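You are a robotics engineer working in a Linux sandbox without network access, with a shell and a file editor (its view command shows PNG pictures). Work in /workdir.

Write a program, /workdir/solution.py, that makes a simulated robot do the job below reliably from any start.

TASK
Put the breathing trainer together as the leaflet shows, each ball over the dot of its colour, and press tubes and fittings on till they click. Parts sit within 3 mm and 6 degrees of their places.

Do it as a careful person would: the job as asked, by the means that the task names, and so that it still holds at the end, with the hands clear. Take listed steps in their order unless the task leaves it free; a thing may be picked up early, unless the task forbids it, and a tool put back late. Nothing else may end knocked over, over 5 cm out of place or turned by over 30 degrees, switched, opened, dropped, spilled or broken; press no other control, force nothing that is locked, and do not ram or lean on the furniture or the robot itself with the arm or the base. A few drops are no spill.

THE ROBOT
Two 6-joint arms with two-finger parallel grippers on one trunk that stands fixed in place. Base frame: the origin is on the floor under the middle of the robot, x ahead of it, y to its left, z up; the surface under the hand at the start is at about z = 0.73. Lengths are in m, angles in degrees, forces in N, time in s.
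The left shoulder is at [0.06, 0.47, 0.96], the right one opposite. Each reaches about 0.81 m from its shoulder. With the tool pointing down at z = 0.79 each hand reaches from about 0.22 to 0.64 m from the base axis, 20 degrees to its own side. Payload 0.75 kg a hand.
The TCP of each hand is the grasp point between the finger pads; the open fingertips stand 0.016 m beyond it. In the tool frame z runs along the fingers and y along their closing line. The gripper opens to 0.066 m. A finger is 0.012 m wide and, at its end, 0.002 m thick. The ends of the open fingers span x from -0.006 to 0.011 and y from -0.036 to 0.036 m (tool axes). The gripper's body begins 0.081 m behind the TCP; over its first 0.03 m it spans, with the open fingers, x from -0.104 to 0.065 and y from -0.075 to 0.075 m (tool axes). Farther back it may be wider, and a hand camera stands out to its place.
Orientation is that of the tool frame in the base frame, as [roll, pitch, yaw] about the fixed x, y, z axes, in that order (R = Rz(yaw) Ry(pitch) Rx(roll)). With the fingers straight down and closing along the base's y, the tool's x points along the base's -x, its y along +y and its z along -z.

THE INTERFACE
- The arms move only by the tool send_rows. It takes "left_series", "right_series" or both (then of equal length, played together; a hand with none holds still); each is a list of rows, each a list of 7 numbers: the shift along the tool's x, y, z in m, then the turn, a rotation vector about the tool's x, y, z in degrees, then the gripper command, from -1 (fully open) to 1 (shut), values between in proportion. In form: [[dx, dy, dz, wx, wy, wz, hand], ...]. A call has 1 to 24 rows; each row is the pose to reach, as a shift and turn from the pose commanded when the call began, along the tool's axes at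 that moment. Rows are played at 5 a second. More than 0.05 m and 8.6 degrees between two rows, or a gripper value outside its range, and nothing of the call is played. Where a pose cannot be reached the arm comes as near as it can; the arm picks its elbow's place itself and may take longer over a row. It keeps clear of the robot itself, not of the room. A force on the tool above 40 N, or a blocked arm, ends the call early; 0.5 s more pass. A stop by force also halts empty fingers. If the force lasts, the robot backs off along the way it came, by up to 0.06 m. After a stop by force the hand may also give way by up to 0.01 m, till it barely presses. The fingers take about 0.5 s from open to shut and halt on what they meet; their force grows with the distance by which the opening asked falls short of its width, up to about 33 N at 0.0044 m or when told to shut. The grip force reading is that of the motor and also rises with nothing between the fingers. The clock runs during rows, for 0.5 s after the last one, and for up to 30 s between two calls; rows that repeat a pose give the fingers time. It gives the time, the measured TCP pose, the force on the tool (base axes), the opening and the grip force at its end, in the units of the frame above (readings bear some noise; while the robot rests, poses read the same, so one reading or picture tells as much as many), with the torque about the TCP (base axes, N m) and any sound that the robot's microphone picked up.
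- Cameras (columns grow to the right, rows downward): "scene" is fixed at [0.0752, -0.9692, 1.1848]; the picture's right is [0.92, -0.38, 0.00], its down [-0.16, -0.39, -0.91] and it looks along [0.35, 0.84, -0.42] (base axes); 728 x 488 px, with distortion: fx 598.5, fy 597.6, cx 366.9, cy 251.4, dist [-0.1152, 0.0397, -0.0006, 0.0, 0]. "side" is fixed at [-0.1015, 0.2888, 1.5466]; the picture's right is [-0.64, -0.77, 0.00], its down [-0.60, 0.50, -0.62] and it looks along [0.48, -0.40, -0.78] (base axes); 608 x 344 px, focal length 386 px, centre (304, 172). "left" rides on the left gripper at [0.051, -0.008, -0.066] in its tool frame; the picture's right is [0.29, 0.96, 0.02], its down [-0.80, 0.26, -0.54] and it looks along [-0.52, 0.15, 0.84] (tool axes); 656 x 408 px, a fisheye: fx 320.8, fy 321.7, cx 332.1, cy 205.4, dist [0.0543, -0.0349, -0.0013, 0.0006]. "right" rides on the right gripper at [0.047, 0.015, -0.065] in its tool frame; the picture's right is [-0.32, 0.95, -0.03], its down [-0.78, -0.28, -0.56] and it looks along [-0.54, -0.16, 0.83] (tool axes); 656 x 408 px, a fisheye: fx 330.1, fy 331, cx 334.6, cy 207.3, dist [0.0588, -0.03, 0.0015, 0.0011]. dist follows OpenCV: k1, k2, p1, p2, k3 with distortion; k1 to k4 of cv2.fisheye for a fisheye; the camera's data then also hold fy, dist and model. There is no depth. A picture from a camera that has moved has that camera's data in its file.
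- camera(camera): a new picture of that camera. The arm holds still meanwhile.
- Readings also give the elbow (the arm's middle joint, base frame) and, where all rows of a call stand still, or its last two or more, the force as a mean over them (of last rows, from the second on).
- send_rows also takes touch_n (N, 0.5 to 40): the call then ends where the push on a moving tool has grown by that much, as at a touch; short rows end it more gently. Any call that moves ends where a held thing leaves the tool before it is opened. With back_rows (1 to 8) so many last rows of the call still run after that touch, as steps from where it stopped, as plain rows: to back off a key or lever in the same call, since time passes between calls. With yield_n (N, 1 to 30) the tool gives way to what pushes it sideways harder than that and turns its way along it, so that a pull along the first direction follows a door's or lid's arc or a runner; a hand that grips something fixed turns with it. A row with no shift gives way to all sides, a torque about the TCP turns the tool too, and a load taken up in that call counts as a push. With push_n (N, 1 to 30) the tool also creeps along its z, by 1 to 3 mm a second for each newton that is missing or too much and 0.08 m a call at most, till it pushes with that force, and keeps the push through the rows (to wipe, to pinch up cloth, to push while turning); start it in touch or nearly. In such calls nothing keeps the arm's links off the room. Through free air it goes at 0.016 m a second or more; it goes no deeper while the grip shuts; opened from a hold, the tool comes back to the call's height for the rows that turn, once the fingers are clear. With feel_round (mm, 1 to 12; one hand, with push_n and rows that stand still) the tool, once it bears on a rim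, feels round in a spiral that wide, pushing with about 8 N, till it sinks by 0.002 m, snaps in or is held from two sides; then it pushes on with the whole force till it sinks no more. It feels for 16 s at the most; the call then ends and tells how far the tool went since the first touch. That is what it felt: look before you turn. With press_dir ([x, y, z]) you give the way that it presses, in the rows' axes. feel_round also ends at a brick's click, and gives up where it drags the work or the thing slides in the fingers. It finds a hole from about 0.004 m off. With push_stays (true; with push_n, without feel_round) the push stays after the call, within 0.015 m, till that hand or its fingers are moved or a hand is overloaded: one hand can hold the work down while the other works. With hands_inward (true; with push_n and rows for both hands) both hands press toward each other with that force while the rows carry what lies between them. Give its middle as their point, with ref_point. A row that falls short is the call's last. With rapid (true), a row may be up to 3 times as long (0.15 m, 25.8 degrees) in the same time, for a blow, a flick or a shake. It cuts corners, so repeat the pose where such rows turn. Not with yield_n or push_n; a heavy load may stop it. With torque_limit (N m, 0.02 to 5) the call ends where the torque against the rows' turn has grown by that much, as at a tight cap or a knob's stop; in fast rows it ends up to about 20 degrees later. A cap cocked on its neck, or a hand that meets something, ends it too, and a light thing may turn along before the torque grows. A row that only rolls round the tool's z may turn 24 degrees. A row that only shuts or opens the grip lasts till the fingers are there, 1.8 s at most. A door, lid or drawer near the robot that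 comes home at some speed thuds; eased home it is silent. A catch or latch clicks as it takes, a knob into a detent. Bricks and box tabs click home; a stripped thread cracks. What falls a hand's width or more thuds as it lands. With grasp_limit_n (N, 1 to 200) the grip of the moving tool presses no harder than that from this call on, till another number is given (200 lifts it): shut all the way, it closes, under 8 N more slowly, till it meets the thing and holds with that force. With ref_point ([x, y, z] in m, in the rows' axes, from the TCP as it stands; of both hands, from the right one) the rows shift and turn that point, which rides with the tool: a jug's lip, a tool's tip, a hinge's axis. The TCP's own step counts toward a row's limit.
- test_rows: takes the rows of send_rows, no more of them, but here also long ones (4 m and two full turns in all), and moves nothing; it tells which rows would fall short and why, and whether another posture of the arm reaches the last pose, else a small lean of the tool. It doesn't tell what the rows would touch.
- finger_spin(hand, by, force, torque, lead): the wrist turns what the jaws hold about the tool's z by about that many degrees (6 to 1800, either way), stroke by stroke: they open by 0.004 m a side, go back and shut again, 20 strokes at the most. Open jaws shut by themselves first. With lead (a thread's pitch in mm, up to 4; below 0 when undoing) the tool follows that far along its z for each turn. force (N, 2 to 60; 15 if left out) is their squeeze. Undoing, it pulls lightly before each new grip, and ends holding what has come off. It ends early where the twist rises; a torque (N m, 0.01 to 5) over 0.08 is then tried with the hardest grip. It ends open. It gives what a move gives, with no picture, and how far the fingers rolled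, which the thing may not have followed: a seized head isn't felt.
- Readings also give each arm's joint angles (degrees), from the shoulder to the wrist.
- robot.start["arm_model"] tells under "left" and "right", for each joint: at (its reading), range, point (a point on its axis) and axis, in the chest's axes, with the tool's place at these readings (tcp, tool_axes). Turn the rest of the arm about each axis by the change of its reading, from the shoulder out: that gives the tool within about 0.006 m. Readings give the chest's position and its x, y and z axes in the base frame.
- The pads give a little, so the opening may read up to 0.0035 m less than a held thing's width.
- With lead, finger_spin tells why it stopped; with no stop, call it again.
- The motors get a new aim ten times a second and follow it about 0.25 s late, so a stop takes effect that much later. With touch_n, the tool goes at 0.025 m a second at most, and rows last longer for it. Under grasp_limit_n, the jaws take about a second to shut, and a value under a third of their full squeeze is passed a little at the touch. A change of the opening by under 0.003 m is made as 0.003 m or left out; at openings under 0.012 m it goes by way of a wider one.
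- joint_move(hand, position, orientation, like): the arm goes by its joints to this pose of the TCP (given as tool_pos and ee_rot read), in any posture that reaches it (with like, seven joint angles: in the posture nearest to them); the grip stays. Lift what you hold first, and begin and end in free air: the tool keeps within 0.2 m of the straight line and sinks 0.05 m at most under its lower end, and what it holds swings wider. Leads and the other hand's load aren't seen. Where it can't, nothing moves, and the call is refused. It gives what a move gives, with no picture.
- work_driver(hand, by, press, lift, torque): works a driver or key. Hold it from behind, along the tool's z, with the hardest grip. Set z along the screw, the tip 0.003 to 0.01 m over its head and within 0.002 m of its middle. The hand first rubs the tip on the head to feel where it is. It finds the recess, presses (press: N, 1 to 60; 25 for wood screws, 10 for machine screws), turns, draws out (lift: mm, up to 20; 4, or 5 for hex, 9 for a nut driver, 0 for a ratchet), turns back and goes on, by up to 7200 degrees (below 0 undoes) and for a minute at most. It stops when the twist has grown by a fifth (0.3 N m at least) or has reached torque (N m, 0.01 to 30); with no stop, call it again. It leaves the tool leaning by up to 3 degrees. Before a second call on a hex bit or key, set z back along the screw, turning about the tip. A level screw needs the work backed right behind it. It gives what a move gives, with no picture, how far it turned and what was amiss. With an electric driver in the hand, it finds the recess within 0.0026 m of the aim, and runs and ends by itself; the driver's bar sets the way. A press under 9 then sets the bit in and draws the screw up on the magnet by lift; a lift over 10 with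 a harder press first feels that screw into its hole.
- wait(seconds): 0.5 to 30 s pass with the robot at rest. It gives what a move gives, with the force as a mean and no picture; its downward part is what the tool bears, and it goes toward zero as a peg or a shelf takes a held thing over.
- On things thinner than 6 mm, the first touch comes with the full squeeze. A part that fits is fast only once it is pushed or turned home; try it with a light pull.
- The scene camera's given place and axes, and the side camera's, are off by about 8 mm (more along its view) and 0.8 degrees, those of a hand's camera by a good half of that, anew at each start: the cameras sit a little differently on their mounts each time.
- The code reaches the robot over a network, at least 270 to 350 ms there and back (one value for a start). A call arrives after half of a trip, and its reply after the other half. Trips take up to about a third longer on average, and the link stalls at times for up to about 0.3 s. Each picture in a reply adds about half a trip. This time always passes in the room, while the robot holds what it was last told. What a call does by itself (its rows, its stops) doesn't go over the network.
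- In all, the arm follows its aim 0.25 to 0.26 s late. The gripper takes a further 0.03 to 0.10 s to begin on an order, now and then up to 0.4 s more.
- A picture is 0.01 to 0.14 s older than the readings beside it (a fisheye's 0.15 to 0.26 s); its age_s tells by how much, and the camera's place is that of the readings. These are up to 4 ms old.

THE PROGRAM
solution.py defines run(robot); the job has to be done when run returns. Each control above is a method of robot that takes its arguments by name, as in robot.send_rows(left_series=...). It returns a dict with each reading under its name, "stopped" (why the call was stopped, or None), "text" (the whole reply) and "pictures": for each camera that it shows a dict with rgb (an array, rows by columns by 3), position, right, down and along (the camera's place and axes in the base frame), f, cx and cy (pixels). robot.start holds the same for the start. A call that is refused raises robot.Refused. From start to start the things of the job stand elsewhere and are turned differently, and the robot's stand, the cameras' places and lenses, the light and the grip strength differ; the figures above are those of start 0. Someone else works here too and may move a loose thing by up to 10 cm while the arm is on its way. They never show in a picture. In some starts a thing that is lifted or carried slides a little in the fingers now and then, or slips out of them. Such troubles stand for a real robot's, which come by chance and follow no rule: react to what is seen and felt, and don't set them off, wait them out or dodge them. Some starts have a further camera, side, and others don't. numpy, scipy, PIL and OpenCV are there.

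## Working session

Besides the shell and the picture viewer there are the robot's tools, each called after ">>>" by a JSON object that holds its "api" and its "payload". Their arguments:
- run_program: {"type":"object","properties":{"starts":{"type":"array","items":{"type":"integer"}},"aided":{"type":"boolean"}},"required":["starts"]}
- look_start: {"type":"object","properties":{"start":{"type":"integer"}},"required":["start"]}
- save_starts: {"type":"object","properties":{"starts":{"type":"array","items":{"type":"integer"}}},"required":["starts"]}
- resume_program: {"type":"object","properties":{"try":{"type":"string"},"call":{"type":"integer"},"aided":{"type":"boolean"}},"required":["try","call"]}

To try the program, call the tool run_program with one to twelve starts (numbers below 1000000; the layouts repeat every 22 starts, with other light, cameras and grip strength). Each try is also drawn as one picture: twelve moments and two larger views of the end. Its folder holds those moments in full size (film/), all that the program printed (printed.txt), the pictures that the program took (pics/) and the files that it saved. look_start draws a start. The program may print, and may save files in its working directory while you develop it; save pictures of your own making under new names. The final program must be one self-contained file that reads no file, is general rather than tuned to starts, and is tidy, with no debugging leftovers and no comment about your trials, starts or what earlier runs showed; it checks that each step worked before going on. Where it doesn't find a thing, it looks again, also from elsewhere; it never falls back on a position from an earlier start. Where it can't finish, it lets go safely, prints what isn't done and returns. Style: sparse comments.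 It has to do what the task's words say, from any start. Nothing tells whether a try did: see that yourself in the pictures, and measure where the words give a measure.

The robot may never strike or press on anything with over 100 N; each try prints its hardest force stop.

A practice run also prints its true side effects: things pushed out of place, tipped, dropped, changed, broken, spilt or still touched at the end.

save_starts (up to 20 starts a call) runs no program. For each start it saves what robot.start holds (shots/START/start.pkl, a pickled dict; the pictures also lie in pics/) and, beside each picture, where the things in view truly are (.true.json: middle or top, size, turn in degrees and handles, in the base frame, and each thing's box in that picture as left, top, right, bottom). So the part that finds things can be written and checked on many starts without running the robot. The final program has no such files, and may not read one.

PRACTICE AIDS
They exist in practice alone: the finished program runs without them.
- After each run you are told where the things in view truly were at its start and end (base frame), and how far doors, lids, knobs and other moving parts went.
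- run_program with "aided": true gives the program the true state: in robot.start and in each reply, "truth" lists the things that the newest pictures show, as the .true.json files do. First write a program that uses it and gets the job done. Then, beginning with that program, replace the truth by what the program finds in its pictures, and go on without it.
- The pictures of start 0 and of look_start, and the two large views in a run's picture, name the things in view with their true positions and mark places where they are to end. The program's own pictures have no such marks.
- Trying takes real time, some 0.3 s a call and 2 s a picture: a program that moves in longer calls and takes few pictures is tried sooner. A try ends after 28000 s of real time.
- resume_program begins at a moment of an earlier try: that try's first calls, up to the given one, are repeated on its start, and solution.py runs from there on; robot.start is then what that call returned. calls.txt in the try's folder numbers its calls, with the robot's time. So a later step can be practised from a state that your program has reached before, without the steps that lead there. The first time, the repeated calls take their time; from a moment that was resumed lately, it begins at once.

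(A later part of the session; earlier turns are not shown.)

>>> {"api": "run_program", "payload": {"starts": [253,256,258,259,260,262,263,265,266,268], "aided": true}}

```text
start 253: the program ran to its end; ended at 1078 s after 651 calls; force stops 0; side effects: none; picture: runs/025_start253/film.png
truly, at the start (base frame, m): breathing trainer base middle [0.503, -0.129, 0.791], turned 104.0 degrees; ball seat middle [0.428, 0.201, 0.745], turned 16.0 degrees; red ball middle [0.507, 0.137, 0.751], turned -12.0 degrees; ball seat middle [0.412, 0.065, 0.75], turned 146.0 degrees; yellow ball middle [0.35, -0.01, 0.751], turned -131.0 degrees; ball seat middle [0.442, 0.005, 0.75], turned -34.0 degrees; green ball middle [0.303, 0.14, 0.746], turned -156.0 degrees; clear tube middle [0.632, 0.096, 0.75], turned 133.0 degrees; clear tube middle [0.474, 0.082, 0.756], turned 129.0 degrees; clear tube middle [0.645, 0.036, 0.75], turned 162.0 degrees; trainer head middle [0.531, -0.418, 0.751], turned -79.0 degrees; round filter middle [0.435, -0.281, 0.752], turned 88.0 degrees; ribbed neck middle [0.431, -0.426, 0.751], turned 89.0 degrees; flat mouthpiece middle [0.524, -0.281, 0.749], turned 70.0 degrees; grey fittings board middle [0.498, -0.386, 0.74], turned -69.0 degrees; white tube board middle [0.452, 0.083, 0.741], turned -86.0 degrees
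truly, at the end (base frame, m): breathing trainer base middle [0.411, -0.113, 0.791], turned 29.0 degrees; ball seat middle [0.457, -0.066, 0.762], turned 120.0 degrees; red ball middle [0.38, -0.109, 0.782], turned -165.0 degrees; ball seat middle [0.418, -0.087, 0.762], turned -123.0 degrees; yellow ball middle [0.418, -0.087, 0.782], turned -170.0 degrees; ball seat middle [0.38, -0.109, 0.762], turned 132.0 degrees; green ball middle [0.457, -0.066, 0.782], turned -48.0 degrees; clear tube middle [0.418, -0.087, 0.799], turned -58.0 degrees; clear tube middle [0.38, -0.109, 0.799], turned 154.0 degrees; clear tube middle [0.457, -0.065, 0.799], turned 109.0 degrees; trainer head middle [0.402, -0.097, 0.851], turned 30.0 degrees; round filter middle [0.374, -0.165, 0.777], turned 158.0 degrees; ribbed neck middle [0.374, -0.165, 0.818], turned -148.0 degrees; flat mouthpiece middle [0.374, -0.165, 0.863], turned -150.0 degrees; grey fittings board middle [0.498, -0.386, 0.74], turned -69.0 degrees; knurled air nozzle middle [0.591, -0.619, 0.755], turned -121.0 degrees
The trainer is put together.

start 256: the program ran to its end; ended at 1597 s after 949 calls; force stops 0; side effects: none; picture: runs/025_start256/film.png
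truly, at the start (base frame, m): breathing trainer base middle [0.448, -0.027, 0.779], turned -85.0 degrees; ball seat middle [0.408, 0.247, 0.739], turned -129.0 degrees; red ball middle [0.284, 0.218, 0.734], turned 121.0 degrees; ball seat middle [0.443, 0.23, 0.739], turned -54.0 degrees; yellow ball middle [0.3, -0.001, 0.734], turned 179.0 degrees; ball seat middle [0.455, 0.093, 0.733], turned -57.0 degrees; green ball middle [0.309, 0.293, 0.74], turned -53.0 degrees; clear tube middle [0.45, 0.304, 0.744], turned -139.0 degrees; clear tube middle [0.528, 0.245, 0.745], turned 80.0 degrees; clear tube middle [0.542, 0.136, 0.745], turned 161.0 degrees; trainer head middle [0.465, -0.239, 0.74], turned -42.0 degrees; round filter middle [0.339, -0.352, 0.747], turned -94.0 degrees; ribbed neck middle [0.318, -0.214, 0.739], turned -63.0 degrees; flat mouthpiece middle [0.283, -0.144, 0.731], turned 121.0 degrees; white tube board middle [0.431, 0.211, 0.729], turned -90.0 degrees; grey fittings board middle [0.416, -0.266, 0.729], turned -85.0 degrees
truly, at the end (base frame, m): breathing trainer base middle [0.37, -0.04, 0.779], turned 42.0 degrees; ball seat middle [0.372, -0.013, 0.75], turned 77.0 degrees; red ball middle [0.284, 0.218, 0.734], turned 121.0 degrees; ball seat middle [0.405, 0.016, 0.75], turned 0.0 degrees; yellow ball middle [0.3, -0.001, 0.734], turned 179.0 degrees; ball seat middle [0.339, -0.042, 0.75], turned -46.0 degrees; green ball middle [0.309, 0.293, 0.74], turned -53.0 degrees; clear tube middle [0.339, -0.042, 0.788], turned 113.0 degrees; clear tube middle [0.372, -0.013, 0.788], turned 96.0 degrees; clear tube middle [0.313, 0.076, 0.771], turned 35.0 degrees; trainer head middle [0.465, -0.239, 0.74], turned -42.0 degrees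; round filter middle [0.339, -0.352, 0.747], turned -94.0 degrees; ribbed neck middle [0.318, -0.214, 0.739], turned -63.0 degrees; flat mouthpiece middle [0.283, -0.144, 0.731], turned 121.0 degrees; filter cap middle [0.559, -0.534, 0.743], turned -97.0 degrees; knurled air nozzle middle [0.55, -0.603, 0.744], turned -97.0 degrees
Not done: tube for the green ball, red ball, yellow ball, green ball, head, filter, neck, mouthpiece, final check (the part is not in sight).

start 258: the program ran to its end; ended at 1298 s after 777 calls; force stops 0; side effects: none; picture: runs/025_start258/film.png
truly, at the start (base frame, m): breathing trainer base middle [0.406, 0.023, 0.794], turned -170.0 degrees; ball seat middle [0.39, 0.23, 0.754], turned -144.0 degrees; red ball middle [0.498, 0.34, 0.754], turned -35.0 degrees; ball seat middle [0.287, 0.317, 0.752], turned 106.0 degrees; yellow ball middle [0.295, 0.133, 0.749], turned -174.0 degrees; ball seat middle [0.481, 0.138, 0.748], turned -70.0 degrees; green ball middle [0.281, 0.235, 0.749], turned 169.0 degrees; clear tube middle [0.386, 0.302, 0.759], turned -119.0 degrees; clear tube middle [0.554, 0.264, 0.759], turned -152.0 degrees; clear tube middle [0.577, 0.157, 0.754], turned -40.0 degrees; trainer head middle [0.526, -0.201, 0.754], turned -87.0 degrees; round filter middle [0.468, -0.187, 0.761], turned 2.0 degrees; ribbed neck middle [0.453, -0.329, 0.753], turned -17.0 degrees; flat mouthpiece middle [0.457, -0.263, 0.752], turned 31.0 degrees; grey fittings board middle [0.479, -0.218, 0.743], turned -75.0 degrees; white tube board middle [0.431, 0.247, 0.744], turned -84.0 degrees
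truly, at the end (base frame, m): breathing trainer base middle [0.378, 0.026, 0.794], turned 68.0 degrees; ball seat middle [0.368, 0.051, 0.765], turned -25.0 degrees; red ball middle [0.35, 0.01, 0.785], turned -6.0 degrees; ball seat middle [0.385, 0.092, 0.765], turned 102.0 degrees; yellow ball middle [0.368, 0.051, 0.785], turned -54.0 degrees; ball seat middle [0.35, 0.01, 0.765], turned -93.0 degrees; green ball middle [0.385, 0.092, 0.785], turned 176.0 degrees; clear tube middle [0.368, 0.051, 0.803], turned 166.0 degrees; clear tube middle [0.351, 0.01, 0.803], turned 87.0 degrees; clear tube middle [0.385, 0.092, 0.803], turned 23.0 degrees; trainer head middle [0.361, 0.033, 0.855], turned 67.0 degrees; round filter middle [0.381, -0.038, 0.781], turned -5.0 degrees; ribbed neck middle [0.381, -0.038, 0.822], turned -42.0 degrees; flat mouthpiece middle [0.381, -0.038, 0.866], turned 70.0 degrees; muslin cloth middle [0.539, 0.492, 0.759], its own corners [[0.559, 0.502, 0.738], [0.534, 0.381, 0.738], [0.613, 0.448, 0.738], [0.528, 0.617, 0.738]], 25% lying open; knurled air nozzle middle [0.66, -0.578, 0.757], turned -86.0 degrees
The trainer is put together.

start 259: the program ran to its end; ended at 1024 s after 612 calls; force stops 0; side effects: none; picture: runs/025_start259/film.png
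truly, at the start (base frame, m): breathing trainer base middle [0.529, -0.038, 0.795], turned -19.0 degrees; ball seat middle [0.487, 0.332, 0.748], turned 9.0 degrees; red ball middle [0.569, 0.302, 0.755], turned -60.0 degrees; ball seat middle [0.429, 0.175, 0.754], turned -20.0 degrees; yellow ball middle [0.391, 0.118, 0.755], turned -58.0 degrees; ball seat middle [0.483, 0.097, 0.748], turned 38.0 degrees; green ball middle [0.452, 0.241, 0.755], turned -116.0 degrees; clear tube middle [0.325, 0.377, 0.754], turned -91.0 degrees; clear tube middle [0.345, 0.243, 0.76], turned 85.0 degrees; clear tube middle [0.623, 0.289, 0.754], turned 2.0 degrees; trainer head middle [0.544, -0.355, 0.754], turned 62.0 degrees; round filter middle [0.502, -0.231, 0.762], turned 175.0 degrees; ribbed neck middle [0.391, -0.304, 0.754], turned 142.0 degrees; flat mouthpiece middle [0.337, -0.266, 0.747], turned 130.0 degrees; white tube board middle [0.452, 0.209, 0.744], turned -85.0 degrees; grey fittings board middle [0.497, -0.243, 0.743], turned -100.0 degrees
truly, at the end (base frame, m): breathing trainer base middle [0.389, -0.013, 0.795], turned 50.0 degrees; ball seat middle [0.358, -0.02, 0.766], turned 28.0 degrees; red ball middle [0.358, -0.02, 0.786], turned -55.0 degrees; ball seat middle [0.387, 0.015, 0.766], turned -51.0 degrees; yellow ball middle [0.387, 0.015, 0.786], turned -107.0 degrees; ball seat middle [0.417, 0.05, 0.766], turned -3.0 degrees; green ball middle [0.417, 0.05, 0.786], turned -149.0 degrees; clear tube middle [0.387, 0.015, 0.804], turned -167.0 degrees; clear tube middle [0.358, -0.02, 0.804], turned 122.0 degrees; clear tube middle [0.416, 0.05, 0.804], turned 125.0 degrees; trainer head middle [0.374, 0.0, 0.858], turned 50.0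 degrees; round filter middle [0.372, -0.076, 0.782], turned 152.0 degrees; ribbed neck middle [0.372, -0.076, 0.824], turned -99.0 degrees; flat mouthpiece middle [0.397, -0.537, 0.746], turned 63.0 degrees; muslin cloth middle [0.563, 0.452, 0.759], its own corners [[0.583, 0.462, 0.737], [0.558, 0.341, 0.737], [0.637, 0.407, 0.737], [0.554, 0.577, 0.737]], 25% lying open; knurled air nozzle middle [0.619, -0.453, 0.756], turned -134.0 degrees
Not done: mouthpiece, final check (there is no place to put the part down).

start 260: the program ran to its end; ended at 1225 s after 751 calls; force stops 0; side effects: none; picture: runs/025_start260/film.png
truly, at the start (base frame, m): breathing trainer base middle [0.511, -0.045, 0.796], turned 159.0 degrees; ball seat middle [0.349, 0.236, 0.756], turned -78.0 degrees; red ball middle [0.254, 0.295, 0.751], turned -139.0 degrees; ball seat middle [0.287, 0.246, 0.756], turned -151.0 degrees; yellow ball middle [0.345, 0.086, 0.751], turned -31.0 degrees; ball seat middle [0.435, 0.167, 0.756], turned -93.0 degrees; green ball middle [0.38, 0.303, 0.757], turned -36.0 degrees; clear tube middle [0.534, 0.295, 0.762], turned 148.0 degrees; clear tube middle [0.399, 0.202, 0.762], turned -60.0 degrees; clear tube middle [0.573, 0.099, 0.756], turned -42.0 degrees; trainer head middle [0.535, -0.319, 0.757], turned -42.0 degrees; round filter middle [0.345, -0.163, 0.758], turned 5.0 degrees; ribbed neck middle [0.367, -0.312, 0.756], turned -98.0 degrees; flat mouthpiece middle [0.338, -0.383, 0.748], turned 111.0 degrees; white tube board middle [0.415, 0.22, 0.746], turned -86.0 degrees; muslin cloth middle [0.511, 0.461, 0.761], its own corners [[0.531, 0.472, 0.74], [0.51, 0.35, 0.74], [0.587, 0.419, 0.74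], [0.498, 0.586, 0.74]], 25% lying open
truly, at the end (base frame, m): breathing trainer base middle [0.399, -0.007, 0.796], turned 59.0 degrees; ball seat middle [0.415, 0.057, 0.767], turned 161.0 degrees; red ball middle [0.37, -0.019, 0.788], turned 114.0 degrees; ball seat middle [0.37, -0.019, 0.767], turned 13.0 degrees; yellow ball middle [0.392, 0.019, 0.788], turned -69.0 degrees; ball seat middle [0.392, 0.019, 0.767], turned -78.0 degrees; green ball middle [0.415, 0.057, 0.788], turned -21.0 degrees; clear tube middle [0.393, 0.019, 0.805], turned 93.0 degrees; clear tube middle [0.37, -0.019, 0.805], turned 64.0 degrees; clear tube middle [0.416, 0.057, 0.805], turned -2.0 degrees; trainer head middle [0.383, 0.003, 0.858], turned 59.0 degrees; round filter middle [0.393, -0.071, 0.783], turned 93.0 degrees; ribbed neck middle [0.393, -0.071, 0.824], turned 11.0 degrees; flat mouthpiece middle [0.393, -0.071, 0.869], turned 60.0 degrees; muslin cloth middle [0.511, 0.461, 0.761], its own corners [[0.531, 0.472, 0.74], [0.51, 0.35, 0.74], [0.587, 0.419, 0.74], [0.498, 0.586, 0.74]], 25% lying open; felt filter middle [0.539, -0.493, 0.756], turned -75.0 degrees
The trainer is put together.

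start 262: the program ran to its end; ended at 1242 s after 891 calls; force stops 0; side effects: none; picture: runs/025_start262/film.png
truly, at the start (base frame, m): breathing trainer base middle [0.486, -0.052, 0.783], turned -127.0 degrees; ball seat middle [0.266, 0.306, 0.738], turned -131.0 degrees; red ball middle [0.303, 0.2, 0.744], turned 53.0 degrees; ball seat middle [0.36, 0.192, 0.743], turned -156.0 degrees; yellow ball middle [0.326, 0.153, 0.744], turned 149.0 degrees; ball seat middle [0.469, 0.109, 0.743], turned -124.0 degrees; green ball middle [0.331, 0.301, 0.739], turned 125.0 degrees; clear tube middle [0.523, 0.244, 0.749], turned -179.0 degrees; clear tube middle [0.389, 0.298, 0.747], turned 37.0 degrees; clear tube middle [0.589, 0.254, 0.743], turned -122.0 degrees; trainer head middle [0.481, -0.279, 0.744], turned 91.0 degrees; round filter middle [0.322, -0.389, 0.751], turned -104.0 degrees; ribbed neck middle [0.316, -0.334, 0.744], turned 102.0 degrees; flat mouthpiece middle [0.271, -0.254, 0.736], turned -174.0 degrees; white tube board middle [0.414, 0.188, 0.734], turned -86.0 degrees; grey fittings board middle [0.425, -0.302, 0.733], turned -77.0 degrees
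truly, at the end (base frame, m): breathing trainer base middle [0.352, -0.026, 0.783], turned 11.0 degrees; ball seat middle [0.367, -0.004, 0.755], turned 74.0 degrees; red ball middle [0.324, -0.012, 0.774], turned -81.0 degrees; ball seat middle [0.324, -0.012, 0.755], turned -116.0 degrees; yellow ball middle [0.327, 0.153, 0.744], turned 149.0 degrees; ball seat middle [0.409, 0.004, 0.755], turned 97.0 degrees; green ball middle [0.331, 0.301, 0.739], turned 125.0 degrees; clear tube middle [0.367, -0.004, 0.792], turned 61.0 degrees; clear tube middle [0.325, -0.012, 0.792], turned 45.0 degrees; clear tube middle [0.41, 0.004, 0.792], turned 71.0 degrees; trainer head middle [0.481, -0.279, 0.744], turned 91.0 degrees; round filter middle [0.322, -0.389, 0.751], turned -104.0 degrees; ribbed neck middle [0.316, -0.334, 0.744], turned 102.0 degrees; flat mouthpiece middle [0.271, -0.254, 0.736], turned -174.0 degrees; muslin cloth middle [0.536, 0.441, 0.749], its own corners [[0.557, 0.451, 0.728], [0.528, 0.33, 0.728], [0.609, 0.394, 0.728], [0.531, 0.567, 0.728]], 25% lying open; filter cap middle [0.578, -0.524, 0.748], turned -87.0 degrees
Not done: red ball, yellow ball, green ball, head, filter, neck, mouthpiece, final check (the part is not in sight).

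start 263: the program ran to its end; ended at 1028 s after 608 calls; force stops 0; side effects: none; picture: runs/025_start263/film.png
truly, at the start (base frame, m): breathing trainer base middle [0.495, -0.021, 0.779], turned 92.0 degrees; ball seat middle [0.34, 0.283, 0.739], turned -153.0 degrees; red ball middle [0.39, 0.147, 0.74], turned -142.0 degrees; ball seat middle [0.448, 0.272, 0.739], turned 39.0 degrees; yellow ball middle [0.402, 0.24, 0.74], turned 98.0 degrees; ball seat middle [0.398, 0.04, 0.733], turned 84.0 degrees; green ball middle [0.503, 0.344, 0.734], turned 125.0 degrees; clear tube middle [0.378, 0.341, 0.742], turned 148.0 degrees; clear tube middle [0.651, 0.161, 0.739], turned -59.0 degrees; clear tube middle [0.546, 0.106, 0.744], turned 79.0 degrees; trainer head middle [0.501, -0.246, 0.74], turned 76.0 degrees; round filter middle [0.311, -0.216, 0.747], turned 6.0 degrees; ribbed neck middle [0.29, -0.337, 0.734], turned 168.0 degrees; flat mouthpiece middle [0.406, -0.257, 0.737], turned 80.0 degrees; white tube board middle [0.452, 0.212, 0.729], turned -99.0 degrees; grey fittings board middle [0.428, -0.238, 0.729], turned -99.0 degrees
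truly, at the end (base frame, m): breathing trainer base middle [0.452, -0.023, 0.779], turned 40.0 degrees; ball seat middle [0.421, -0.025, 0.75], turned 10.0 degrees; red ball middle [0.421, -0.025, 0.77], turned -23.0 degrees; ball seat middle [0.454, 0.003, 0.75], turned -40.0 degrees; yellow ball middle [0.454, 0.003, 0.77], turned 126.0 degrees; ball seat middle [0.487, 0.032, 0.75], turned 45.0 degrees; green ball middle [0.487, 0.032, 0.77], turned 8.0 degrees; clear tube middle [0.421, -0.025, 0.788], turned 66.0 degrees; clear tube middle [0.488, 0.032, 0.788], turned 20.0 degrees; clear tube middle [0.455, 0.004, 0.788], turned 111.0 degrees; trainer head middle [0.44, -0.009, 0.839], turned 41.0 degrees; round filter middle [0.426, -0.081, 0.766], turned 31.0 degrees; ribbed neck middle [0.426, -0.081, 0.807], turned -62.0 degrees; flat mouthpiece middle [0.426, -0.081, 0.851], turned -139.0 degrees; filter cap middle [0.461, -0.544, 0.741], turned -95.0 degrees; felt filter middle [0.466, -0.482, 0.738], turned -95.0 degrees
The trainer is put together.

start 265: the program ran to its end; ended at 940 s after 564 calls; force stops 0; side effects: none; picture: runs/025_start265/film.png
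truly, at the start (base frame, m): breathing trainer base middle [0.418, -0.034, 0.785], turned 19.0 degrees; ball seat middle [0.368, 0.228, 0.745], turned 24.0 degrees; red ball middle [0.304, 0.143, 0.746], turned 155.0 degrees; ball seat middle [0.415, 0.148, 0.745], turned 105.0 degrees; yellow ball middle [0.352, 0.18, 0.746], turned -33.0 degrees; ball seat middle [0.428, 0.109, 0.745], turned 69.0 degrees; green ball middle [0.255, 0.253, 0.74], turned 84.0 degrees; clear tube middle [0.51, 0.19, 0.75], turned -99.0 degrees; clear tube middle [0.413, 0.349, 0.745], turned -98.0 degrees; clear tube middle [0.565, 0.12, 0.745], turned 26.0 degrees; trainer head middle [0.471, -0.262, 0.746], turned 3.0 degrees; round filter middle [0.353, -0.242, 0.752], turned 145.0 degrees; ribbed neck middle [0.463, -0.42, 0.742], turned -12.0 degrees; flat mouthpiece middle [0.331, -0.358, 0.743], turned -43.0 degrees; grey fittings board middle [0.456, -0.3, 0.735], turned -97.0 degrees; white tube board middle [0.403, 0.162, 0.735], turned -86.0 degrees
truly, at the end (base frame, m): breathing trainer base middle [0.417, -0.032, 0.785], turned 21.0 degrees; ball seat middle [0.468, 0.008, 0.756], turned 105.0 degrees; red ball middle [0.387, -0.023, 0.776], turned 112.0 degrees; ball seat middle [0.387, -0.023, 0.756], turned -69.0 degrees; yellow ball middle [0.428, -0.008, 0.776], turned -148.0 degrees; ball seat middle [0.428, -0.008, 0.756], turned 178.0 degrees; green ball middle [0.468, 0.008, 0.776], turned -78.0 degrees; clear tube middle [0.469, 0.008, 0.794], turned 70.0 degrees; clear tube middle [0.428, -0.007, 0.794], turned -4.0 degrees; clear tube middle [0.387, -0.023, 0.794], turned -142.0 degrees; trainer head middle [0.41, -0.014, 0.845], turned 21.0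 degrees; round filter middle [0.373, -0.077, 0.772], turned -119.0 degrees; ribbed neck middle [0.373, -0.077, 0.812], turned -141.0 degrees; flat mouthpiece middle [0.373, -0.077, 0.857], turned -159.0 degrees; muslin cloth middle [0.519, 0.403, 0.75], its own corners [[0.541, 0.412, 0.729], [0.511, 0.291, 0.729], [0.592, 0.355, 0.729], [0.514, 0.528, 0.729]], 25% lying open; filter cap middle [0.606, -0.562, 0.748], turned -100.0 degrees
The trainer is put together.

start 266: the program ran to its end; ended at 1074 s after 672 calls; force stops 0; side effects: none; picture: runs/025_start266/film.png
truly, at the start (base frame, m): breathing trainer base middle [0.463, -0.065, 0.791], turned 14.0 degrees; ball seat middle [0.305, 0.292, 0.748], turned -139.0 degrees; red ball middle [0.465, 0.187, 0.751], turned 176.0 degrees; ball seat middle [0.376, 0.194, 0.75], turned 168.0 degrees; yellow ball middle [0.271, 0.11, 0.746], turned 69.0 degrees; ball seat middle [0.378, 0.034, 0.745], turned -44.0 degrees; green ball middle [0.382, 0.296, 0.746], turned -55.0 degrees; clear tube middle [0.536, 0.252, 0.756], turned -155.0 degrees; clear tube middle [0.544, 0.173, 0.756], turned 126.0 degrees; clear tube middle [0.541, 0.015, 0.75], turned 89.0 degrees; trainer head middle [0.481, -0.345, 0.751], turned 53.0 degrees; round filter middle [0.262, -0.316, 0.752], turned 135.0 degrees; ribbed neck middle [0.397, -0.251, 0.751], turned 144.0 degrees; flat mouthpiece middle [0.293, -0.243, 0.749], turned -156.0 degrees; white tube board middle [0.422, 0.182, 0.741], turned -91.0 degrees; grey fittings board middle [0.407, -0.282, 0.74], turned -81.0 degrees
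truly, at the end (base frame, m): breathing trainer base middle [0.347, -0.078, 0.791], turned 31.0 degrees; ball seat middle [0.315, -0.075, 0.762], turned 30.0 degrees; red ball middle [0.315, -0.075, 0.782], turned -44.0 degrees; ball seat middle [0.391, -0.029, 0.762], turned 167.0 degrees; yellow ball middle [0.353, -0.052, 0.782], turned -155.0 degrees; ball seat middle [0.353, -0.052, 0.762], turned -28.0 degrees; green ball middle [0.391, -0.029, 0.782], turned -9.0 degrees; clear tube middle [0.315, -0.075, 0.8], turned 50.0 degrees; clear tube middle [0.391, -0.029, 0.8], turned 73.0 degrees; clear tube middle [0.353, -0.052, 0.8], turned -177.0 degrees; trainer head middle [0.337, -0.062, 0.852], turned 31.0 degrees; round filter middle [0.311, -0.131, 0.778], turned 75.0 degrees; ribbed neck middle [0.311, -0.131, 0.819], turned -93.0 degrees; flat mouthpiece middle [0.311, -0.131, 0.865], turned -149.0 degrees; felt filter middle [0.475, -0.61, 0.75], turned -72.0 degrees; jet cone middle [0.532, -0.592, 0.758], turned -72.0 degrees
The trainer is put together.

start 268: the program ran to its end; ended at 1029 s after 627 calls; force stops 0; side effects: none; picture: runs/025_start268/film.png
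truly, at the start (base frame, m): breathing trainer base middle [0.431, -0.066, 0.793], turned 54.0 degrees; ball seat middle [0.483, 0.19, 0.752], turned -20.0 degrees; red ball middle [0.337, 0.112, 0.753], turned -126.0 degrees; ball seat middle [0.373, 0.309, 0.746], turned -69.0 degrees; yellow ball middle [0.411, 0.236, 0.753], turned 169.0 degrees; ball seat middle [0.432, 0.107, 0.752], turned -37.0 degrees; green ball middle [0.344, 0.202, 0.753], turned -4.0 degrees; clear tube middle [0.557, 0.279, 0.758], turned 172.0 degrees; clear tube middle [0.599, 0.185, 0.755], turned -40.0 degrees; clear tube middle [0.62, 0.109, 0.752], turned 12.0 degrees; trainer head middle [0.454, -0.412, 0.752], turned 28.0 degrees; round filter middle [0.446, -0.243, 0.76], turned -7.0 degrees; ribbed neck middle [0.356, -0.274, 0.752], turned 56.0 degrees; flat mouthpiece middle [0.312, -0.312, 0.748], turned -120.0 degrees; white tube board middle [0.438, 0.189, 0.742], turned -85.0 degrees; grey fittings board middle [0.467, -0.305, 0.742], turned -107.0 degrees
truly, at the end (base frame, m): breathing trainer base middle [0.391, -0.023, 0.793], turned 29.0 degrees; ball seat middle [0.399, 0.004, 0.764], turned -21.0 degrees; red ball middle [0.359, -0.018, 0.785], turned -19.0 degrees; ball seat middle [0.359, -0.018, 0.764], turned -102.0 degrees; yellow ball middle [0.399, 0.004, 0.785], turned 9.0 degrees; ball seat middle [0.438, 0.025, 0.764], turned 37.0 degrees; green ball middle [0.438, 0.025, 0.785], turned 175.0 degrees; clear tube middle [0.36, -0.018, 0.802], turned 49.0 degrees; clear tube middle [0.399, 0.004, 0.802], turned -21.0 degrees; clear tube middle [0.438, 0.026, 0.802], turned -170.0 degrees; trainer head middle [0.382, -0.006, 0.855], turned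 29.0 degrees; round filter middle [0.353, -0.075, 0.78], turned 22.0 degrees; ribbed neck middle [0.353, -0.075, 0.822], turned -35.0 degrees; flat mouthpiece middle [0.353, -0.075, 0.867], turned -152.0 degrees; felt filter middle [0.591, -0.538, 0.752], turned -62.0 degrees; muslin cloth middle [0.574, 0.428, 0.758], its own corners [[0.595, 0.436, 0.736], [0.561, 0.317, 0.736], [0.645, 0.378, 0.736], [0.574, 0.553, 0.736]], 25% lying open
The trainer is put together.
```

```bash
cd /workdir; cp -r src src_old8; cd dev; for r in 253 256 258 259 260 262 263 265 266 268; do echo == $r; python rep.py 025_start$r stuck,aside | cut -c1-170; done
```

```text
== 253
118 STOPPED stopped in row 2 (right hand): the force on the tool changed by as much as was asked; the 
351 STOPPED stopped in row 3 (left hand): the force on the tool changed by as much as was asked; the c
359 aside 2.1
459 aside 0.8
== 256
116 STOPPED stopped in row 2 (right hand): the force on the tool changed by as much as was asked; the 
325 stuck 0 TUBE [ 2.2 -0.6 19.2] lean 70
413 stuck 0 TUBE [ 2.9 -1.6 20.1] lean 62
435 stuck 1 TUBE [ 1.8 -1.  22.1] lean 64
454 stuck 2 TUBE [ 1.5 -0.6 22.3] lean 64
473 stuck 3 TUBE [ 1.9 -0.9 21.6] lean 63
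492 stuck 4 TUBE [ 3.  -0.9 21.8] lean 63
511 stuck 5 TUBE [ 3.2 -0.3 22.1] lean 64
531 stuck 6 TUBE [ 2.6 -0.3 20. ] lean 62
533 aside 1.0
546 attempt tube for the yellow ball 1 the part does not go on ['insert']
698 attempt tube for the green ball 1 the part is not in sight ['fetch']
772 attempt tube for the green ball 2 the part is not in sight ['fetch']
821 attempt tube for the green ball 3 the part is no longer there ['fetch', 'pick', 'sight_part']
893 attempt tube for the green ball 4 the part is not in sight ['fetch']
965 attempt tube for the green ball 5 the part is not in sight ['fetch']
1038 attempt tube for the green ball 6 the part is not in sight ['fetch']
1116 attempt tube for the green ball 7 the part is no longer there ['fetch', 'pick', 'sight_part']
== 258
113 STOPPED stopped in row 2 (left hand): the force on the tool changed by as much as was asked; the c
374 stuck 0 TUBE [ 0.9 -1.5 23.4] lean 41
398 stuck 1 TUBE [ 0.5 -1.8 23.6] lean 42
416 stuck 2 TUBE [ 1.5 -1.5 23.4] lean 40
435 stuck 3 TUBE [ 0.6 -1.8 22.8] lean 40
454 stuck 4 TUBE [ 0.8 -1.9 22.6] lean 39
473 stuck 5 TUBE [ 0.8 -2.6 22.5] lean 40
492 stuck 6 TUBE [-0.3 -1.5 22.5] lean 40
494 aside 0.5
509 attempt tube for the yellow ball 1 the part does not go on ['insert']
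659 stuck 0 TUBE [ 0.7 -2.  19.9] lean 61
683 stuck 1 TUBE [ 0.8 -0.6 19.8] lean 61
== 259
185 attempt seat for the yellow ball 1 the part is no longer there ['fetch', 'pick', 'sight_part']
846 aside inf
847 attempt mouthpiece 1 there is no place to put the part down ['insert', 'approach', 'put_aside']
860 aside inf
861 attempt mouthpiece 2 there is no place to put the part down ['insert', 'approach', 'put_aside']
872 aside inf
873 attempt mouthpiece 3 there is no place to put the part down ['insert', 'approach', 'put_aside']
884 aside inf
885 attempt mouthpiece 4 there is no place to put the part down ['regain', 'put_aside']
896 aside inf
897 attempt mouthpiece 5 there is no place to put the part down ['insert', 'approach', 'put_aside']
908 aside inf
909 attempt mouthpiece 6 there is no place to put the part down ['insert', 'approach', 'put_aside']
920 aside inf
921 attempt mouthpiece 7 there is no place to put the part down ['regain', 'put_aside']
932 aside inf
933 aside inf
== 260
416 STOPPED stopped in row 4 (left hand): the force on the tool changed by as much as was asked; the c
419 attempt tube for the green ball 1 something is in the way of the fingers ['fetch', 'pick']
484 aside 1.2
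491 STOPPED stopped in row 2 (left hand): the force on the tool changed by as much as was asked; the c
500 attempt tube for the green ball 2 the part is no longer there ['fetch', 'pick', 'sight_part']
863 attempt neck 1 the part is no longer there ['fetch', 'pick', 'sight_part']
== 262
508 attempt red ball 1 it does not show in its place []
598 attempt red ball 2 the part is not in sight ['fetch']
689 attempt red ball 3 the part is not in sight ['fetch']
780 attempt red ball 4 the part is not in sight ['fetch']
871 attempt red ball 5 the part is not in sight ['fetch']
962 attempt red ball 6 the part is not in sight ['fetch']
1053 attempt red ball 7 the part is not in sight ['fetch']
== 263
== 265
== 266
119 STOPPED stopped in row 2 (right hand): the force on the tool changed by as much as was asked; the 
357 STOPPED stopped in row 6 (left hand): the held thing left the tool; the commanded pose is now the 
358 attempt tube for the yellow ball 1 the part slipped out of the fingers ['fetch', 'pick', 'rise', 'glide', 'play', 'check_grip']
413 STOPPED stopped in row 3 (left hand): the force on the tool changed by as much as was asked; the c
704 REFUSED it found no way there; nothing moved
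787 attempt neck 1 the part is no longer there ['fetch', 'pick', 'sight_part']
== 268
319 stuck 0 TUBE [ 0.8 -0.1 25.2] lean 59
380 aside 1.2
```

```bash
cd /workdir/dev; python rep.py 025_start262 marks 470 600 | cut -c1-170 | grep -v "^.* base " | head -40; cat sv.py; for r in 253 258 259 260 263 265 266 268; do python rep.py 025_start$r home | grep -i "home . \(red\|yellow\|green\)" | cut -c1-60; done
```

```text
475 held l red 0.38 0.37 [ 0.1 -0.  -0.1] [-0. -0. -0.] 
477 joint l red [ 0.  -0.1 -0. ] [ 0.1  0.  -0. ] 6/14
481 held l red 0.42 0.41 [ 0.  -0.  -0.1] [-0.  -0.4 -0. ] 
483 joint l red [ 0.  -0.2 -0.2] [ 0.1  0.  -0. ] 8/14
485 let 0 red [ 1.4 -0.3  1.1] lean 10
491 home l red 0.00 [4.6 4.5 4.4] [0. 0. 0.] [-0. -0.  0.] 
497 home l red 0.00 [4.8 4.3 4.3] [0. 0. 0.] [0. 0. 0.] 
502 home l red 0.00 [4.8 4.2 4.2] [0. 0. 0.] [ 0. -0.  0.] 
507 home l red 0.00 [5.  4.4 4.4] [0. 0. 0.] [0. 0. 0.] 
508 attempt red ball 1 it does not show in its place []
549 stock yellow(323,150,743) t0 y0; green(329,299,737) t0 y0; NECK(308,-337,742) t91 y101; MOUTHPIECE(264,-256,735) t96 y95; HEAD(473,-284,743) t3 y90; FILTER(313,-392,7
553 home l red 0.00 [5.  4.4 4.4] [0. 0. 0.] [ 0.  0. -0.] 
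558 home l red 0.00 [4.8 4.3 4.2] [0. 0. 0.] [-0.  0. -0.] 
563 home l red 0.00 [4.9 4.3 4.3] [0. 0. 0.] [-0. -0.  0.] 
568 home l red 0.00 [5.  4.4 4.4] [0. 0. 0.] [ 0. -0. -0.] 
597 stock yellow(323,150,743) t0 y0; green(329,299,737) t0 y0; NECK(308,-337,742) t91 y101; MOUTHPIECE(264,-256,735) t96 y95; HEAD(473,-284,743) t3 y90; FILTER(313,-392,7
598 attempt red ball 2 the part is not in sight ['fetch']
# python sv.py [p] RUN:MARK ...  full views with the mark's fit
from core import *
ims=[]; plain=False
for a in sys.argv[1:]:
    if a in 'pd': plain=a=='p'; continue
    r,i=a.split(':'); L=readlog(r); i=int(i); m=L[i]
    if m['n']=='camera':
        im=pic(L,i)['rgb'][...,::-1].astype('f'); ims.append(cv2.resize(np.clip(im*230/np.percentile(im,98),0,255).astype('u1'),(656,408))); continue
    v=view_at(L,i)
    if m['what']=='held': v=v.riding()
    ims.append(draw(v,[] if plain else [(shape_of(m['shape']),m['T'])],1))
sheet(ims,2)
581 home l red 0.00 [5.4 4.5 4.3] [0. 0. 0.] [ 0. -0. -0.] 
627 home r yellow 0.00 [5.  4.8 3.4] [0. 0. 0.] [-0.  0. -0.
672 home l green 0.00 [0. 0. 0.] [0. 0. 0.] [-0.  0.  0.] 
678 home l green 0.00 [4.2 4.9 4.5] [0. 0. 0.] [-0.  0. -0.]
758 home l red 0.00 [4.6 4.7 4.9] [0. 0. 0.] [ 0. -0. -0.] 
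764 home l red 0.00 [5.  4.4 4.5] [0. 0. 0.] [-0.  0. -0.] 
769 home l red 0.00 [4.9 4.3 4.3] [0. 0. 0.] [-0.  0. -0.] 
816 home l yellow 0.00 [4.9 4.9 4.3] [0. 0. 0.] [ 0. -0. -0.
822 home l yellow 0.00 [5.2 5.1 4.3] [0. 0. 0.] [ 0. -0. -0.
865 home l green 0.00 [4.2 4.8 4.5] [0. 0. 0.] [ 0.  0. -0.]
553 home l red 0.00 [4.5 4.6 4.4] [0. 0. 0.] [0. 0. 0.] 
559 home l red 0.00 [4.9 4.2 4.1] [0. 0. 0.] [-0. -0.  0.] 
603 home l yellow 0.00 [4.7 4.9 4.4] [0. 0. 0.] [-0. -0. -0.
609 home l yellow 0.00 [5.1 5.1 4. ] [0. 0. 0.] [-0.  0.  0.
653 home l green 0.00 [4.1 4.7 4.4] [0. 0. 0.] [-0. -0.  0.]
646 home l red 0.00 [5.  4.1 3.9] [0. 0. 0.] [ 0. -0.  0.] 
695 home l yellow 0.00 [4.6 4.6 4. ] [0. 0. 0.] [-0.  0. -0.
737 home l green 0.00 [3.9 4.5 4.2] [0. 0. 0.] [ 0. -0. -0.]
511 home l red 0.00 [4.8 4.4 4.2] [0. 0. 0.] [-0. -0.  0.] 
517 home l red 0.00 [4.9 4.2 4.1] [0. 0. 0.] [0. 0. 0.] 
560 home l yellow 0.00 [0. 0. 0.] [0. 0. 0.] [0. 0. 0.] 
566 home l yellow 0.00 [5.1 5.  4. ] [0. 0. 0.] [0. 0. 0.] 
607 home l green 0.00 [0. 0. 0.] [0. 0. 0.] [ 0. -0. -0.] 
613 home l green 0.00 [3.8 4.5 4. ] [0. 0. 0.] [0. 0. 0.] 
467 home l red 0.00 [4.4 4.1 4.1] [0. 0. 0.] [0. 0. 0.] 
473 home l red 0.00 [4.7 4.1 4.2] [0. 0. 0.] [-0. -0. -0.] 
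517 home l yellow 0.00 [0. 0. 0.] [0. 0. 0.] [0. 0. 0.] 
523 home l yellow 0.00 [5.  5.  4.1] [0. 0. 0.] [-0.  0.  0.
579 home r green 0.00 [4.3 4.7 4.6] [0. 0. 0.] [-0.  0. -0.]
569 home l red 0.00 [4.3 4.  3.9] [0. 0. 0.] [-0.  0. -0.] 
575 home l red 0.00 [4.4 3.8 3.7] [0. 0. 0.] [-0.  0.  0.] 
618 home l yellow 0.00 [4.4 4.5 3.6] [0. 0. 0.] [0. 0. 0.] 
661 home l green 0.00 [3.6 4.4 4. ] [0. 0. 0.] [-0. -0.  0.]
557 home l red 0.00 [4.4 4.2 4. ] [0. 0. 0.] [ 0.  0. -0.] 
563 home l red 0.00 [4.8 4.2 4. ] [0. 0. 0.] [ 0.  0. -0.] 
608 home l yellow 0.00 [4.5 4.6 4. ] [0. 0. 0.] [-0.  0.  0.
614 home l yellow 0.00 [4.9 4.9 3.8] [0. 0. 0.] [ 0. -0. -0.
659 home l green 0.00 [0. 0. 0.] [0. 0. 0.] [ 0.  0. -0.] 
665 home l green 0.00 [3.7 4.6 4.2] [0. 0. 0.] [0. 0. 0.] 
```

```bash
cd /workdir/dev; cat pk.py; python pk.py TUBE 025_start256 025_start258 | cut -c1-170
```

```text
# believed vs true place of the held part relative to the base at each peck
from core import *
np.set_printoptions(precision=1)
NM={v:k for k,v in KINDS.items()}
for run in sys.argv[2:]:
    L=readlog(run)
    for i in marks(L,'peck','stuck','sunk','let'):
        m=L[i]; sh=shape_of(m['shape']); Shape.scale=m['scale']
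        if m['shape'] not in sys.argv[1].split(','): continue
        base=L[max(k for k in marks(L,'joint') if k<i)]['base']; k=i
        while 'r' not in L[k]: k-=1
        tr=L[k]['r']['truth']; b=[t for t in tr if t['name'].endswith('trainer base')]
        if not b: continue
        t=b[0]; B=shift(t['centre'])@turn(2,t['yaw']*DEG); B[2,3]-=t['size'][2]/2
        P=m['pose']@m['held']; c=[t for t in tr if t['name']==NM[sh]]
        if not c: continue
        t=min(c,key=lambda t:norm(sh.middle(P)-t['centre'])); H=base@m['home']
        true=(np.array(t['centre'])-sh.middle(B@m['home']))*1000; bel=(sh.middle(P)-sh.middle(H))*1000
        print(run,i,m['what'],m['k'],m['shape'],'foot',(P-H)[:3,3]*1000,'mid',bel,'true',true,'tilt',P[:2,2]/DEG,min(t['tilt'],180-t['tilt']),'F',m['force'],*(['yaw %.1f %.1f'%(wrap(2*(yaw_of(P)-yaw_of(H)))/2/DEG,wrap(2*(t['yaw']*DEG-yaw_of(B)))/2/DEG)] if sh in(HEAD,MOUTHPIECE) else []))
025_start256 318 peck 0 TUBE foot [-0.6 -0.1 24.2] mid [-0.8  0.3 24.2] true [-0.7  0.1 27.9] tilt [-0.2  0.6] 4 F [-1.8  2.5  1.4]
025_start256 325 stuck 0 TUBE foot [ 2.3 -0.8 19.6] mid [ 2.  -0.1 19.6] true [ 2.3  0.1 22.9] tilt [-0.3  0.9] 4 F [-1.1  3.6  6.8]
025_start256 342 peck 1 TUBE foot [-0.   2.6 24. ] mid [-0.2  2.4 24. ] true [ 0.3  2.1 26.9] tilt [-0.1 -0.2] 3 F [-0.6  0.5 -0.1]
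025_start256 349 sunk 1 TUBE foot [-1.2  2.3 -0.4] mid [-1.1  2.3 -0.4] true [0.4 1.5 2.9] tilt [0.2 0.1] 3 F [-2.6  4.9  5.2]
025_start256 359 let 0 TUBE foot [-1.7  1.3 -1.6] mid [-2.   1.2 -1.6] true [-0.6  0.5 -0.1] tilt [-0.2 -0.2] 1 F [-2.2  4.3  4.3]
025_start256 407 peck 0 TUBE foot [-0.9  1.1 23.6] mid [-0.6  1.  23.6] true [-1.4  0.2 25.9] tilt [0.7 0. ] 5 F [-4.9  2.5  2.4]
025_start256 413 stuck 0 TUBE foot [ 2.9 -1.1 20.9] mid [ 3.4 -0.9 20.9] true [ 2.6 -1.8 22.9] tilt [0.8 0.4] 5 F [-4.8  4.8  7.5]
025_start256 429 peck 1 TUBE foot [-1.1  0.6 23.9] mid [-0.7  0.9 23.9] true [-3.4 -1.8 24.9] tilt [0.7 0.5] 7 F [ 6.  -4.4 -3.3]
025_start256 435 stuck 1 TUBE foot [ 0.2  0.2 22.1] mid [ 0.8  0.5 22.1] true [-1.4 -1.8 22.9] tilt [1.  0.5] 7 F [-3.3  4.   8.5]
025_start256 448 peck 2 TUBE foot [ 1.   0.7 23.1] mid [ 1.1  0.8 23. ] true [-1.4 -2.8 23.9] tilt [0.4 0.3] 6 F [-1.   0.6  0.9]
025_start256 454 stuck 2 TUBE foot [ 2.3  0.4 22.2] mid [ 2.7  1.  22.2] true [ 0.6 -1.8 23.9] tilt [0.8 0.9] 7 F [-0.2  0.7  8.2]
025_start256 467 peck 3 TUBE foot [-0.1  0.  23.3] mid [-0.   0.1 23.3] true [-1.4 -1.8 24.9] tilt [0.4 0.3] 5 F [-1.4  1.1  1.4]
025_start256 473 stuck 3 TUBE foot [-0.4 -2.1 21.6] mid [-0.2 -1.5 21.6] true [-1.4 -2.8 22.9] tilt [0.5 1. ] 5 F [-1.7  1.4  6.7]
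025_start256 486 peck 4 TUBE foot [ 1.2 -2.  24.3] mid [ 1.2 -2.  24.3] true [ 0.6 -3.8 25.9] tilt [0.3 0.2] 5 F [-3.9  3.   1.1]
025_start256 492 stuck 4 TUBE foot [ 3.2 -3.2 21.7] mid [ 3.6 -2.4 21.7] true [ 2.6 -3.8 22.9] tilt [0.8 1.2] 6 F [ 2.2 -0.2  7.9]
025_start256 505 peck 5 TUBE foot [-1.3  3.7 22. ] mid [-1.2  3.5 21.9] true [-2.4  1.2 22.9] tilt [0.5 0. ] 6 F [ 1.8 -1.3 -2.4]
025_start256 511 stuck 5 TUBE foot [ 1.9  2.5 21.8] mid [ 2.4  3.1 21.8] true [ 1.6  0.2 22.9] tilt [0.9 0.9] 7 F [-1.8  2.5  9.5]
025_start256 524 peck 6 TUBE foot [-1.5  1.9 24.8] mid [-1.4  2.2 24.8] true [-1.4  1.2 26.9] tilt [0.4 0.5] 4 F [ 1.1 -0.4  1.6]
025_start256 531 stuck 6 TUBE foot [-0.2  1.  20.4] mid [ 0.1  1.7 20.4] true [ 0.6  1.2 22.9] tilt [0.6 1. ] 4 F [-1.3  2.8  8.4]
025_start256 678 peck 0 TUBE foot [ 0.3  0.3 22.3] mid [ 0.5  0.6 22.3] true [ 0.6 -0.8 22.9] tilt [0.4 0.6] 1 F [-0.2 -0.4  0.8]
025_start256 684 sunk 0 TUBE foot [-1.5  0.1  1.8] mid [-0.6  0.5  1.7] true [ 0.5 -0.9  1.9] tilt [1.2 0.7] 2 F [-3.2  3.2  4.8]
025_start256 694 let 0 TUBE foot [-1.   1.   0.4] mid [-0.4  1.3  0.4] true [0.5 0.1 0.9] tilt [0.9 0.6] 0 F [-0.1  1.   0.2]
025_start258 306 peck 0 TUBE foot [-1.2  0.1 23.8] mid [-1.   0.4 23.8] true [-0.5  0.1 24.6] tilt [0.3 0.6] 0 F [-1.3  1.8  2.1]
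025_start258 311 sunk 0 TUBE foot [-0.9 -0.   1.1] mid [-0.6  0.4  1.1] true [-0.5  0.1  1.6] tilt [0.2 0.7] 1 F [-1.7  1.9  4.1]
025_start258 321 let 0 TUBE foot [-0.5  0.3 -0.1] mid [-0.3  0.3 -0.1] true [-0.5  0.1  0.6] tilt [0.2 0.2] 0 F [-1.1  0.8  3.6]
025_start258 368 peck 0 TUBE foot [-0.8 -0.1 23.4] mid [-0.6  0.  23.4] true [-5.6  0.4 22.6] tilt [0.2 0.4] 6 F [0.9 0.  2. ]
025_start258 374 stuck 0 TUBE foot [ 0.3 -1.6 23.2] mid [ 0.5 -1.2 23.2] true [-4.6 -0.6 22.6] tilt [0.2 0.8] 6 F [ 2.2  0.7 11. ]
025_start258 392 peck 1 TUBE foot [-1.4  1.2 26. ] mid [-1.4  1.3 26. ] true [-7.6  2.4 25.6] tilt [-0.   0.4] 8 F [-2.2  1.9  1.2]
025_start258 398 stuck 1 TUBE foot [-1.  -0.4 23.5] mid [-0.6 -0.2 23.5] true [-6.6  1.4 22.6] tilt [0.5 0.5] 8 F [-0.2  0.8 10. ]
025_start258 410 peck 2 TUBE foot [ 1.6  2.3 23.6] mid [ 1.6  2.2 23.6] true [-3.6  4.4 22.6] tilt [0.  0.2] 6 F [-1.6  1.9  1.9]
025_start258 416 stuck 2 TUBE foot [ 2.8 -0.2 23.6] mid [ 2.8  0.3 23.6] true [-1.6  2.4 22.6] tilt [0.1 0.8] 6 F [ 1.6  1.1 11.1]
025_start258 429 peck 3 TUBE foot [-2.  -0.4 24.3] mid [-1.9 -0.3 24.3] true [-6.6  2.4 23.6] tilt [0.2 0.3] 7 F [-4.2  3.3  1.2]
025_start258 435 stuck 3 TUBE foot [-2.1 -2.8 22.9] mid [-1.6 -2.3 22.8] true [-6.6  0.4 22.6] tilt [0.7 0.8] 7 F [-0.8  2.2 13. ]
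025_start258 448 peck 4 TUBE foot [ 0.3 -2.2 23.8] mid [ 0.1 -2.2 23.8] true [-3.6 -0.6 23.6] tilt [-0.2  0.2] 5 F [-4.1  3.4  0.6]
025_start258 454 stuck 4 TUBE foot [ 1.7 -3.7 22.7] mid [ 1.7 -3.2 22.7] true [-2.6 -1.6 22.6] tilt [-0.1  0.8] 5 F [-0.3  0.3  8.4]
025_start258 467 peck 5 TUBE foot [-1.4  2.2 23.4] mid [-1.5  2.3 23.4] true [-5.6  5.4 23.6] tilt [0.  0.3] 6 F [-1.6  0.9  1.6]
025_start258 473 stuck 5 TUBE foot [ 0.2  0.2 22.6] mid [ 0.3  0.8 22.6] true [-3.6  3.4 22.6] tilt [0.1 1. ] 6 F [ 0.7  1.1 11.3]
025_start258 486 peck 6 TUBE foot [-2.8  1.3 23.2] mid [-2.8  1.4 23.2] true [-7.6  5.4 22.6] tilt [-0.   0.3] 8 F [ 6.  -5.4 -2. ]
025_start258 492 stuck 6 TUBE foot [-3.6 -0.1 22.6] mid [-3.4  0.2 22.6] true [-8.6  5.4 22.6] tilt [0.3 0.6] 8 F [-1.6  2.5  9.5]
025_start258 589 peck 0 TUBE foot [ 0.1  0.8 24.4] mid [ 0.   0.8 24.4] true [ 0.4  0.4 25.6] tilt [-0.1  0.1] 0 F [-0.4 -0.8  1.3]
025_start258 594 sunk 0 TUBE foot [-0.4  0.5  0.8] mid [-0.5  0.7  0.8] true [ 0.4 -0.6  1.6] tilt [-0.1  0.3] 0 F [ 0.2 -0.2  4.5]
025_start258 604 let 0 TUBE foot [-0.   0.5 -0.3] mid [-0.1  0.7 -0.3] true [ 0.4 -0.6  0.6] tilt [-0.1  0.3] 0 F [-1.8  4.3  2.4]
025_start258 652 peck 0 TUBE foot [-2.7  0.2 24. ] mid [-2.4 -0.1 24. ] true [-2.8 -1.2 24.6] tilt [ 0.3 -0.1] 1 F [-0.7 -0.9  0.6]
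025_start258 659 stuck 0 TUBE foot [-0.1 -1.5 20.7] mid [ 0.3 -1.3 20.7] true [ 0.2 -1.2 21.6] tilt [0.6 0.4] 1 F [-5.9  3.2  8.2]
025_start258 676 peck 1 TUBE foot [-1.2  0.9 24.9] mid [-1.2  0.8 24.9] true [-0.8  1.8 25.6] tilt [0.1 0.1] 0 F [-4.4  2.7  1.7]
025_start258 683 stuck 1 TUBE foot [-0.3  0.5 20.9] mid [ 0.   1.1 20.9] true [ 0.2  1.8 20.6] tilt [0.5 0.9] 1 F [-1.2  2.4 10.3]
025_start258 696 peck 2 TUBE foot [ 0.9  1.8 23.5] mid [ 0.6  1.8 23.5] true [ 1.2  2.8 24.6] tilt [-0.3  0.2] 0 F [ 1.3 -0.6  0.8]
025_start258 701 sunk 2 TUBE foot [0.  0.4 1. ] mid [0.  0.7 1. ] true [0.2 0.8 1.6] tilt [0.1 0.5] 1 F [-4.4  2.8  2.3]
025_start258 709 let 0 TUBE foot [-0.1 -0.3 -0.3] mid [-0.1 -0.3 -0.3] true [ 0.2 -0.2  0.6] tilt [0.  0.3] 0 F [-4.9  4.7  3.4]
```

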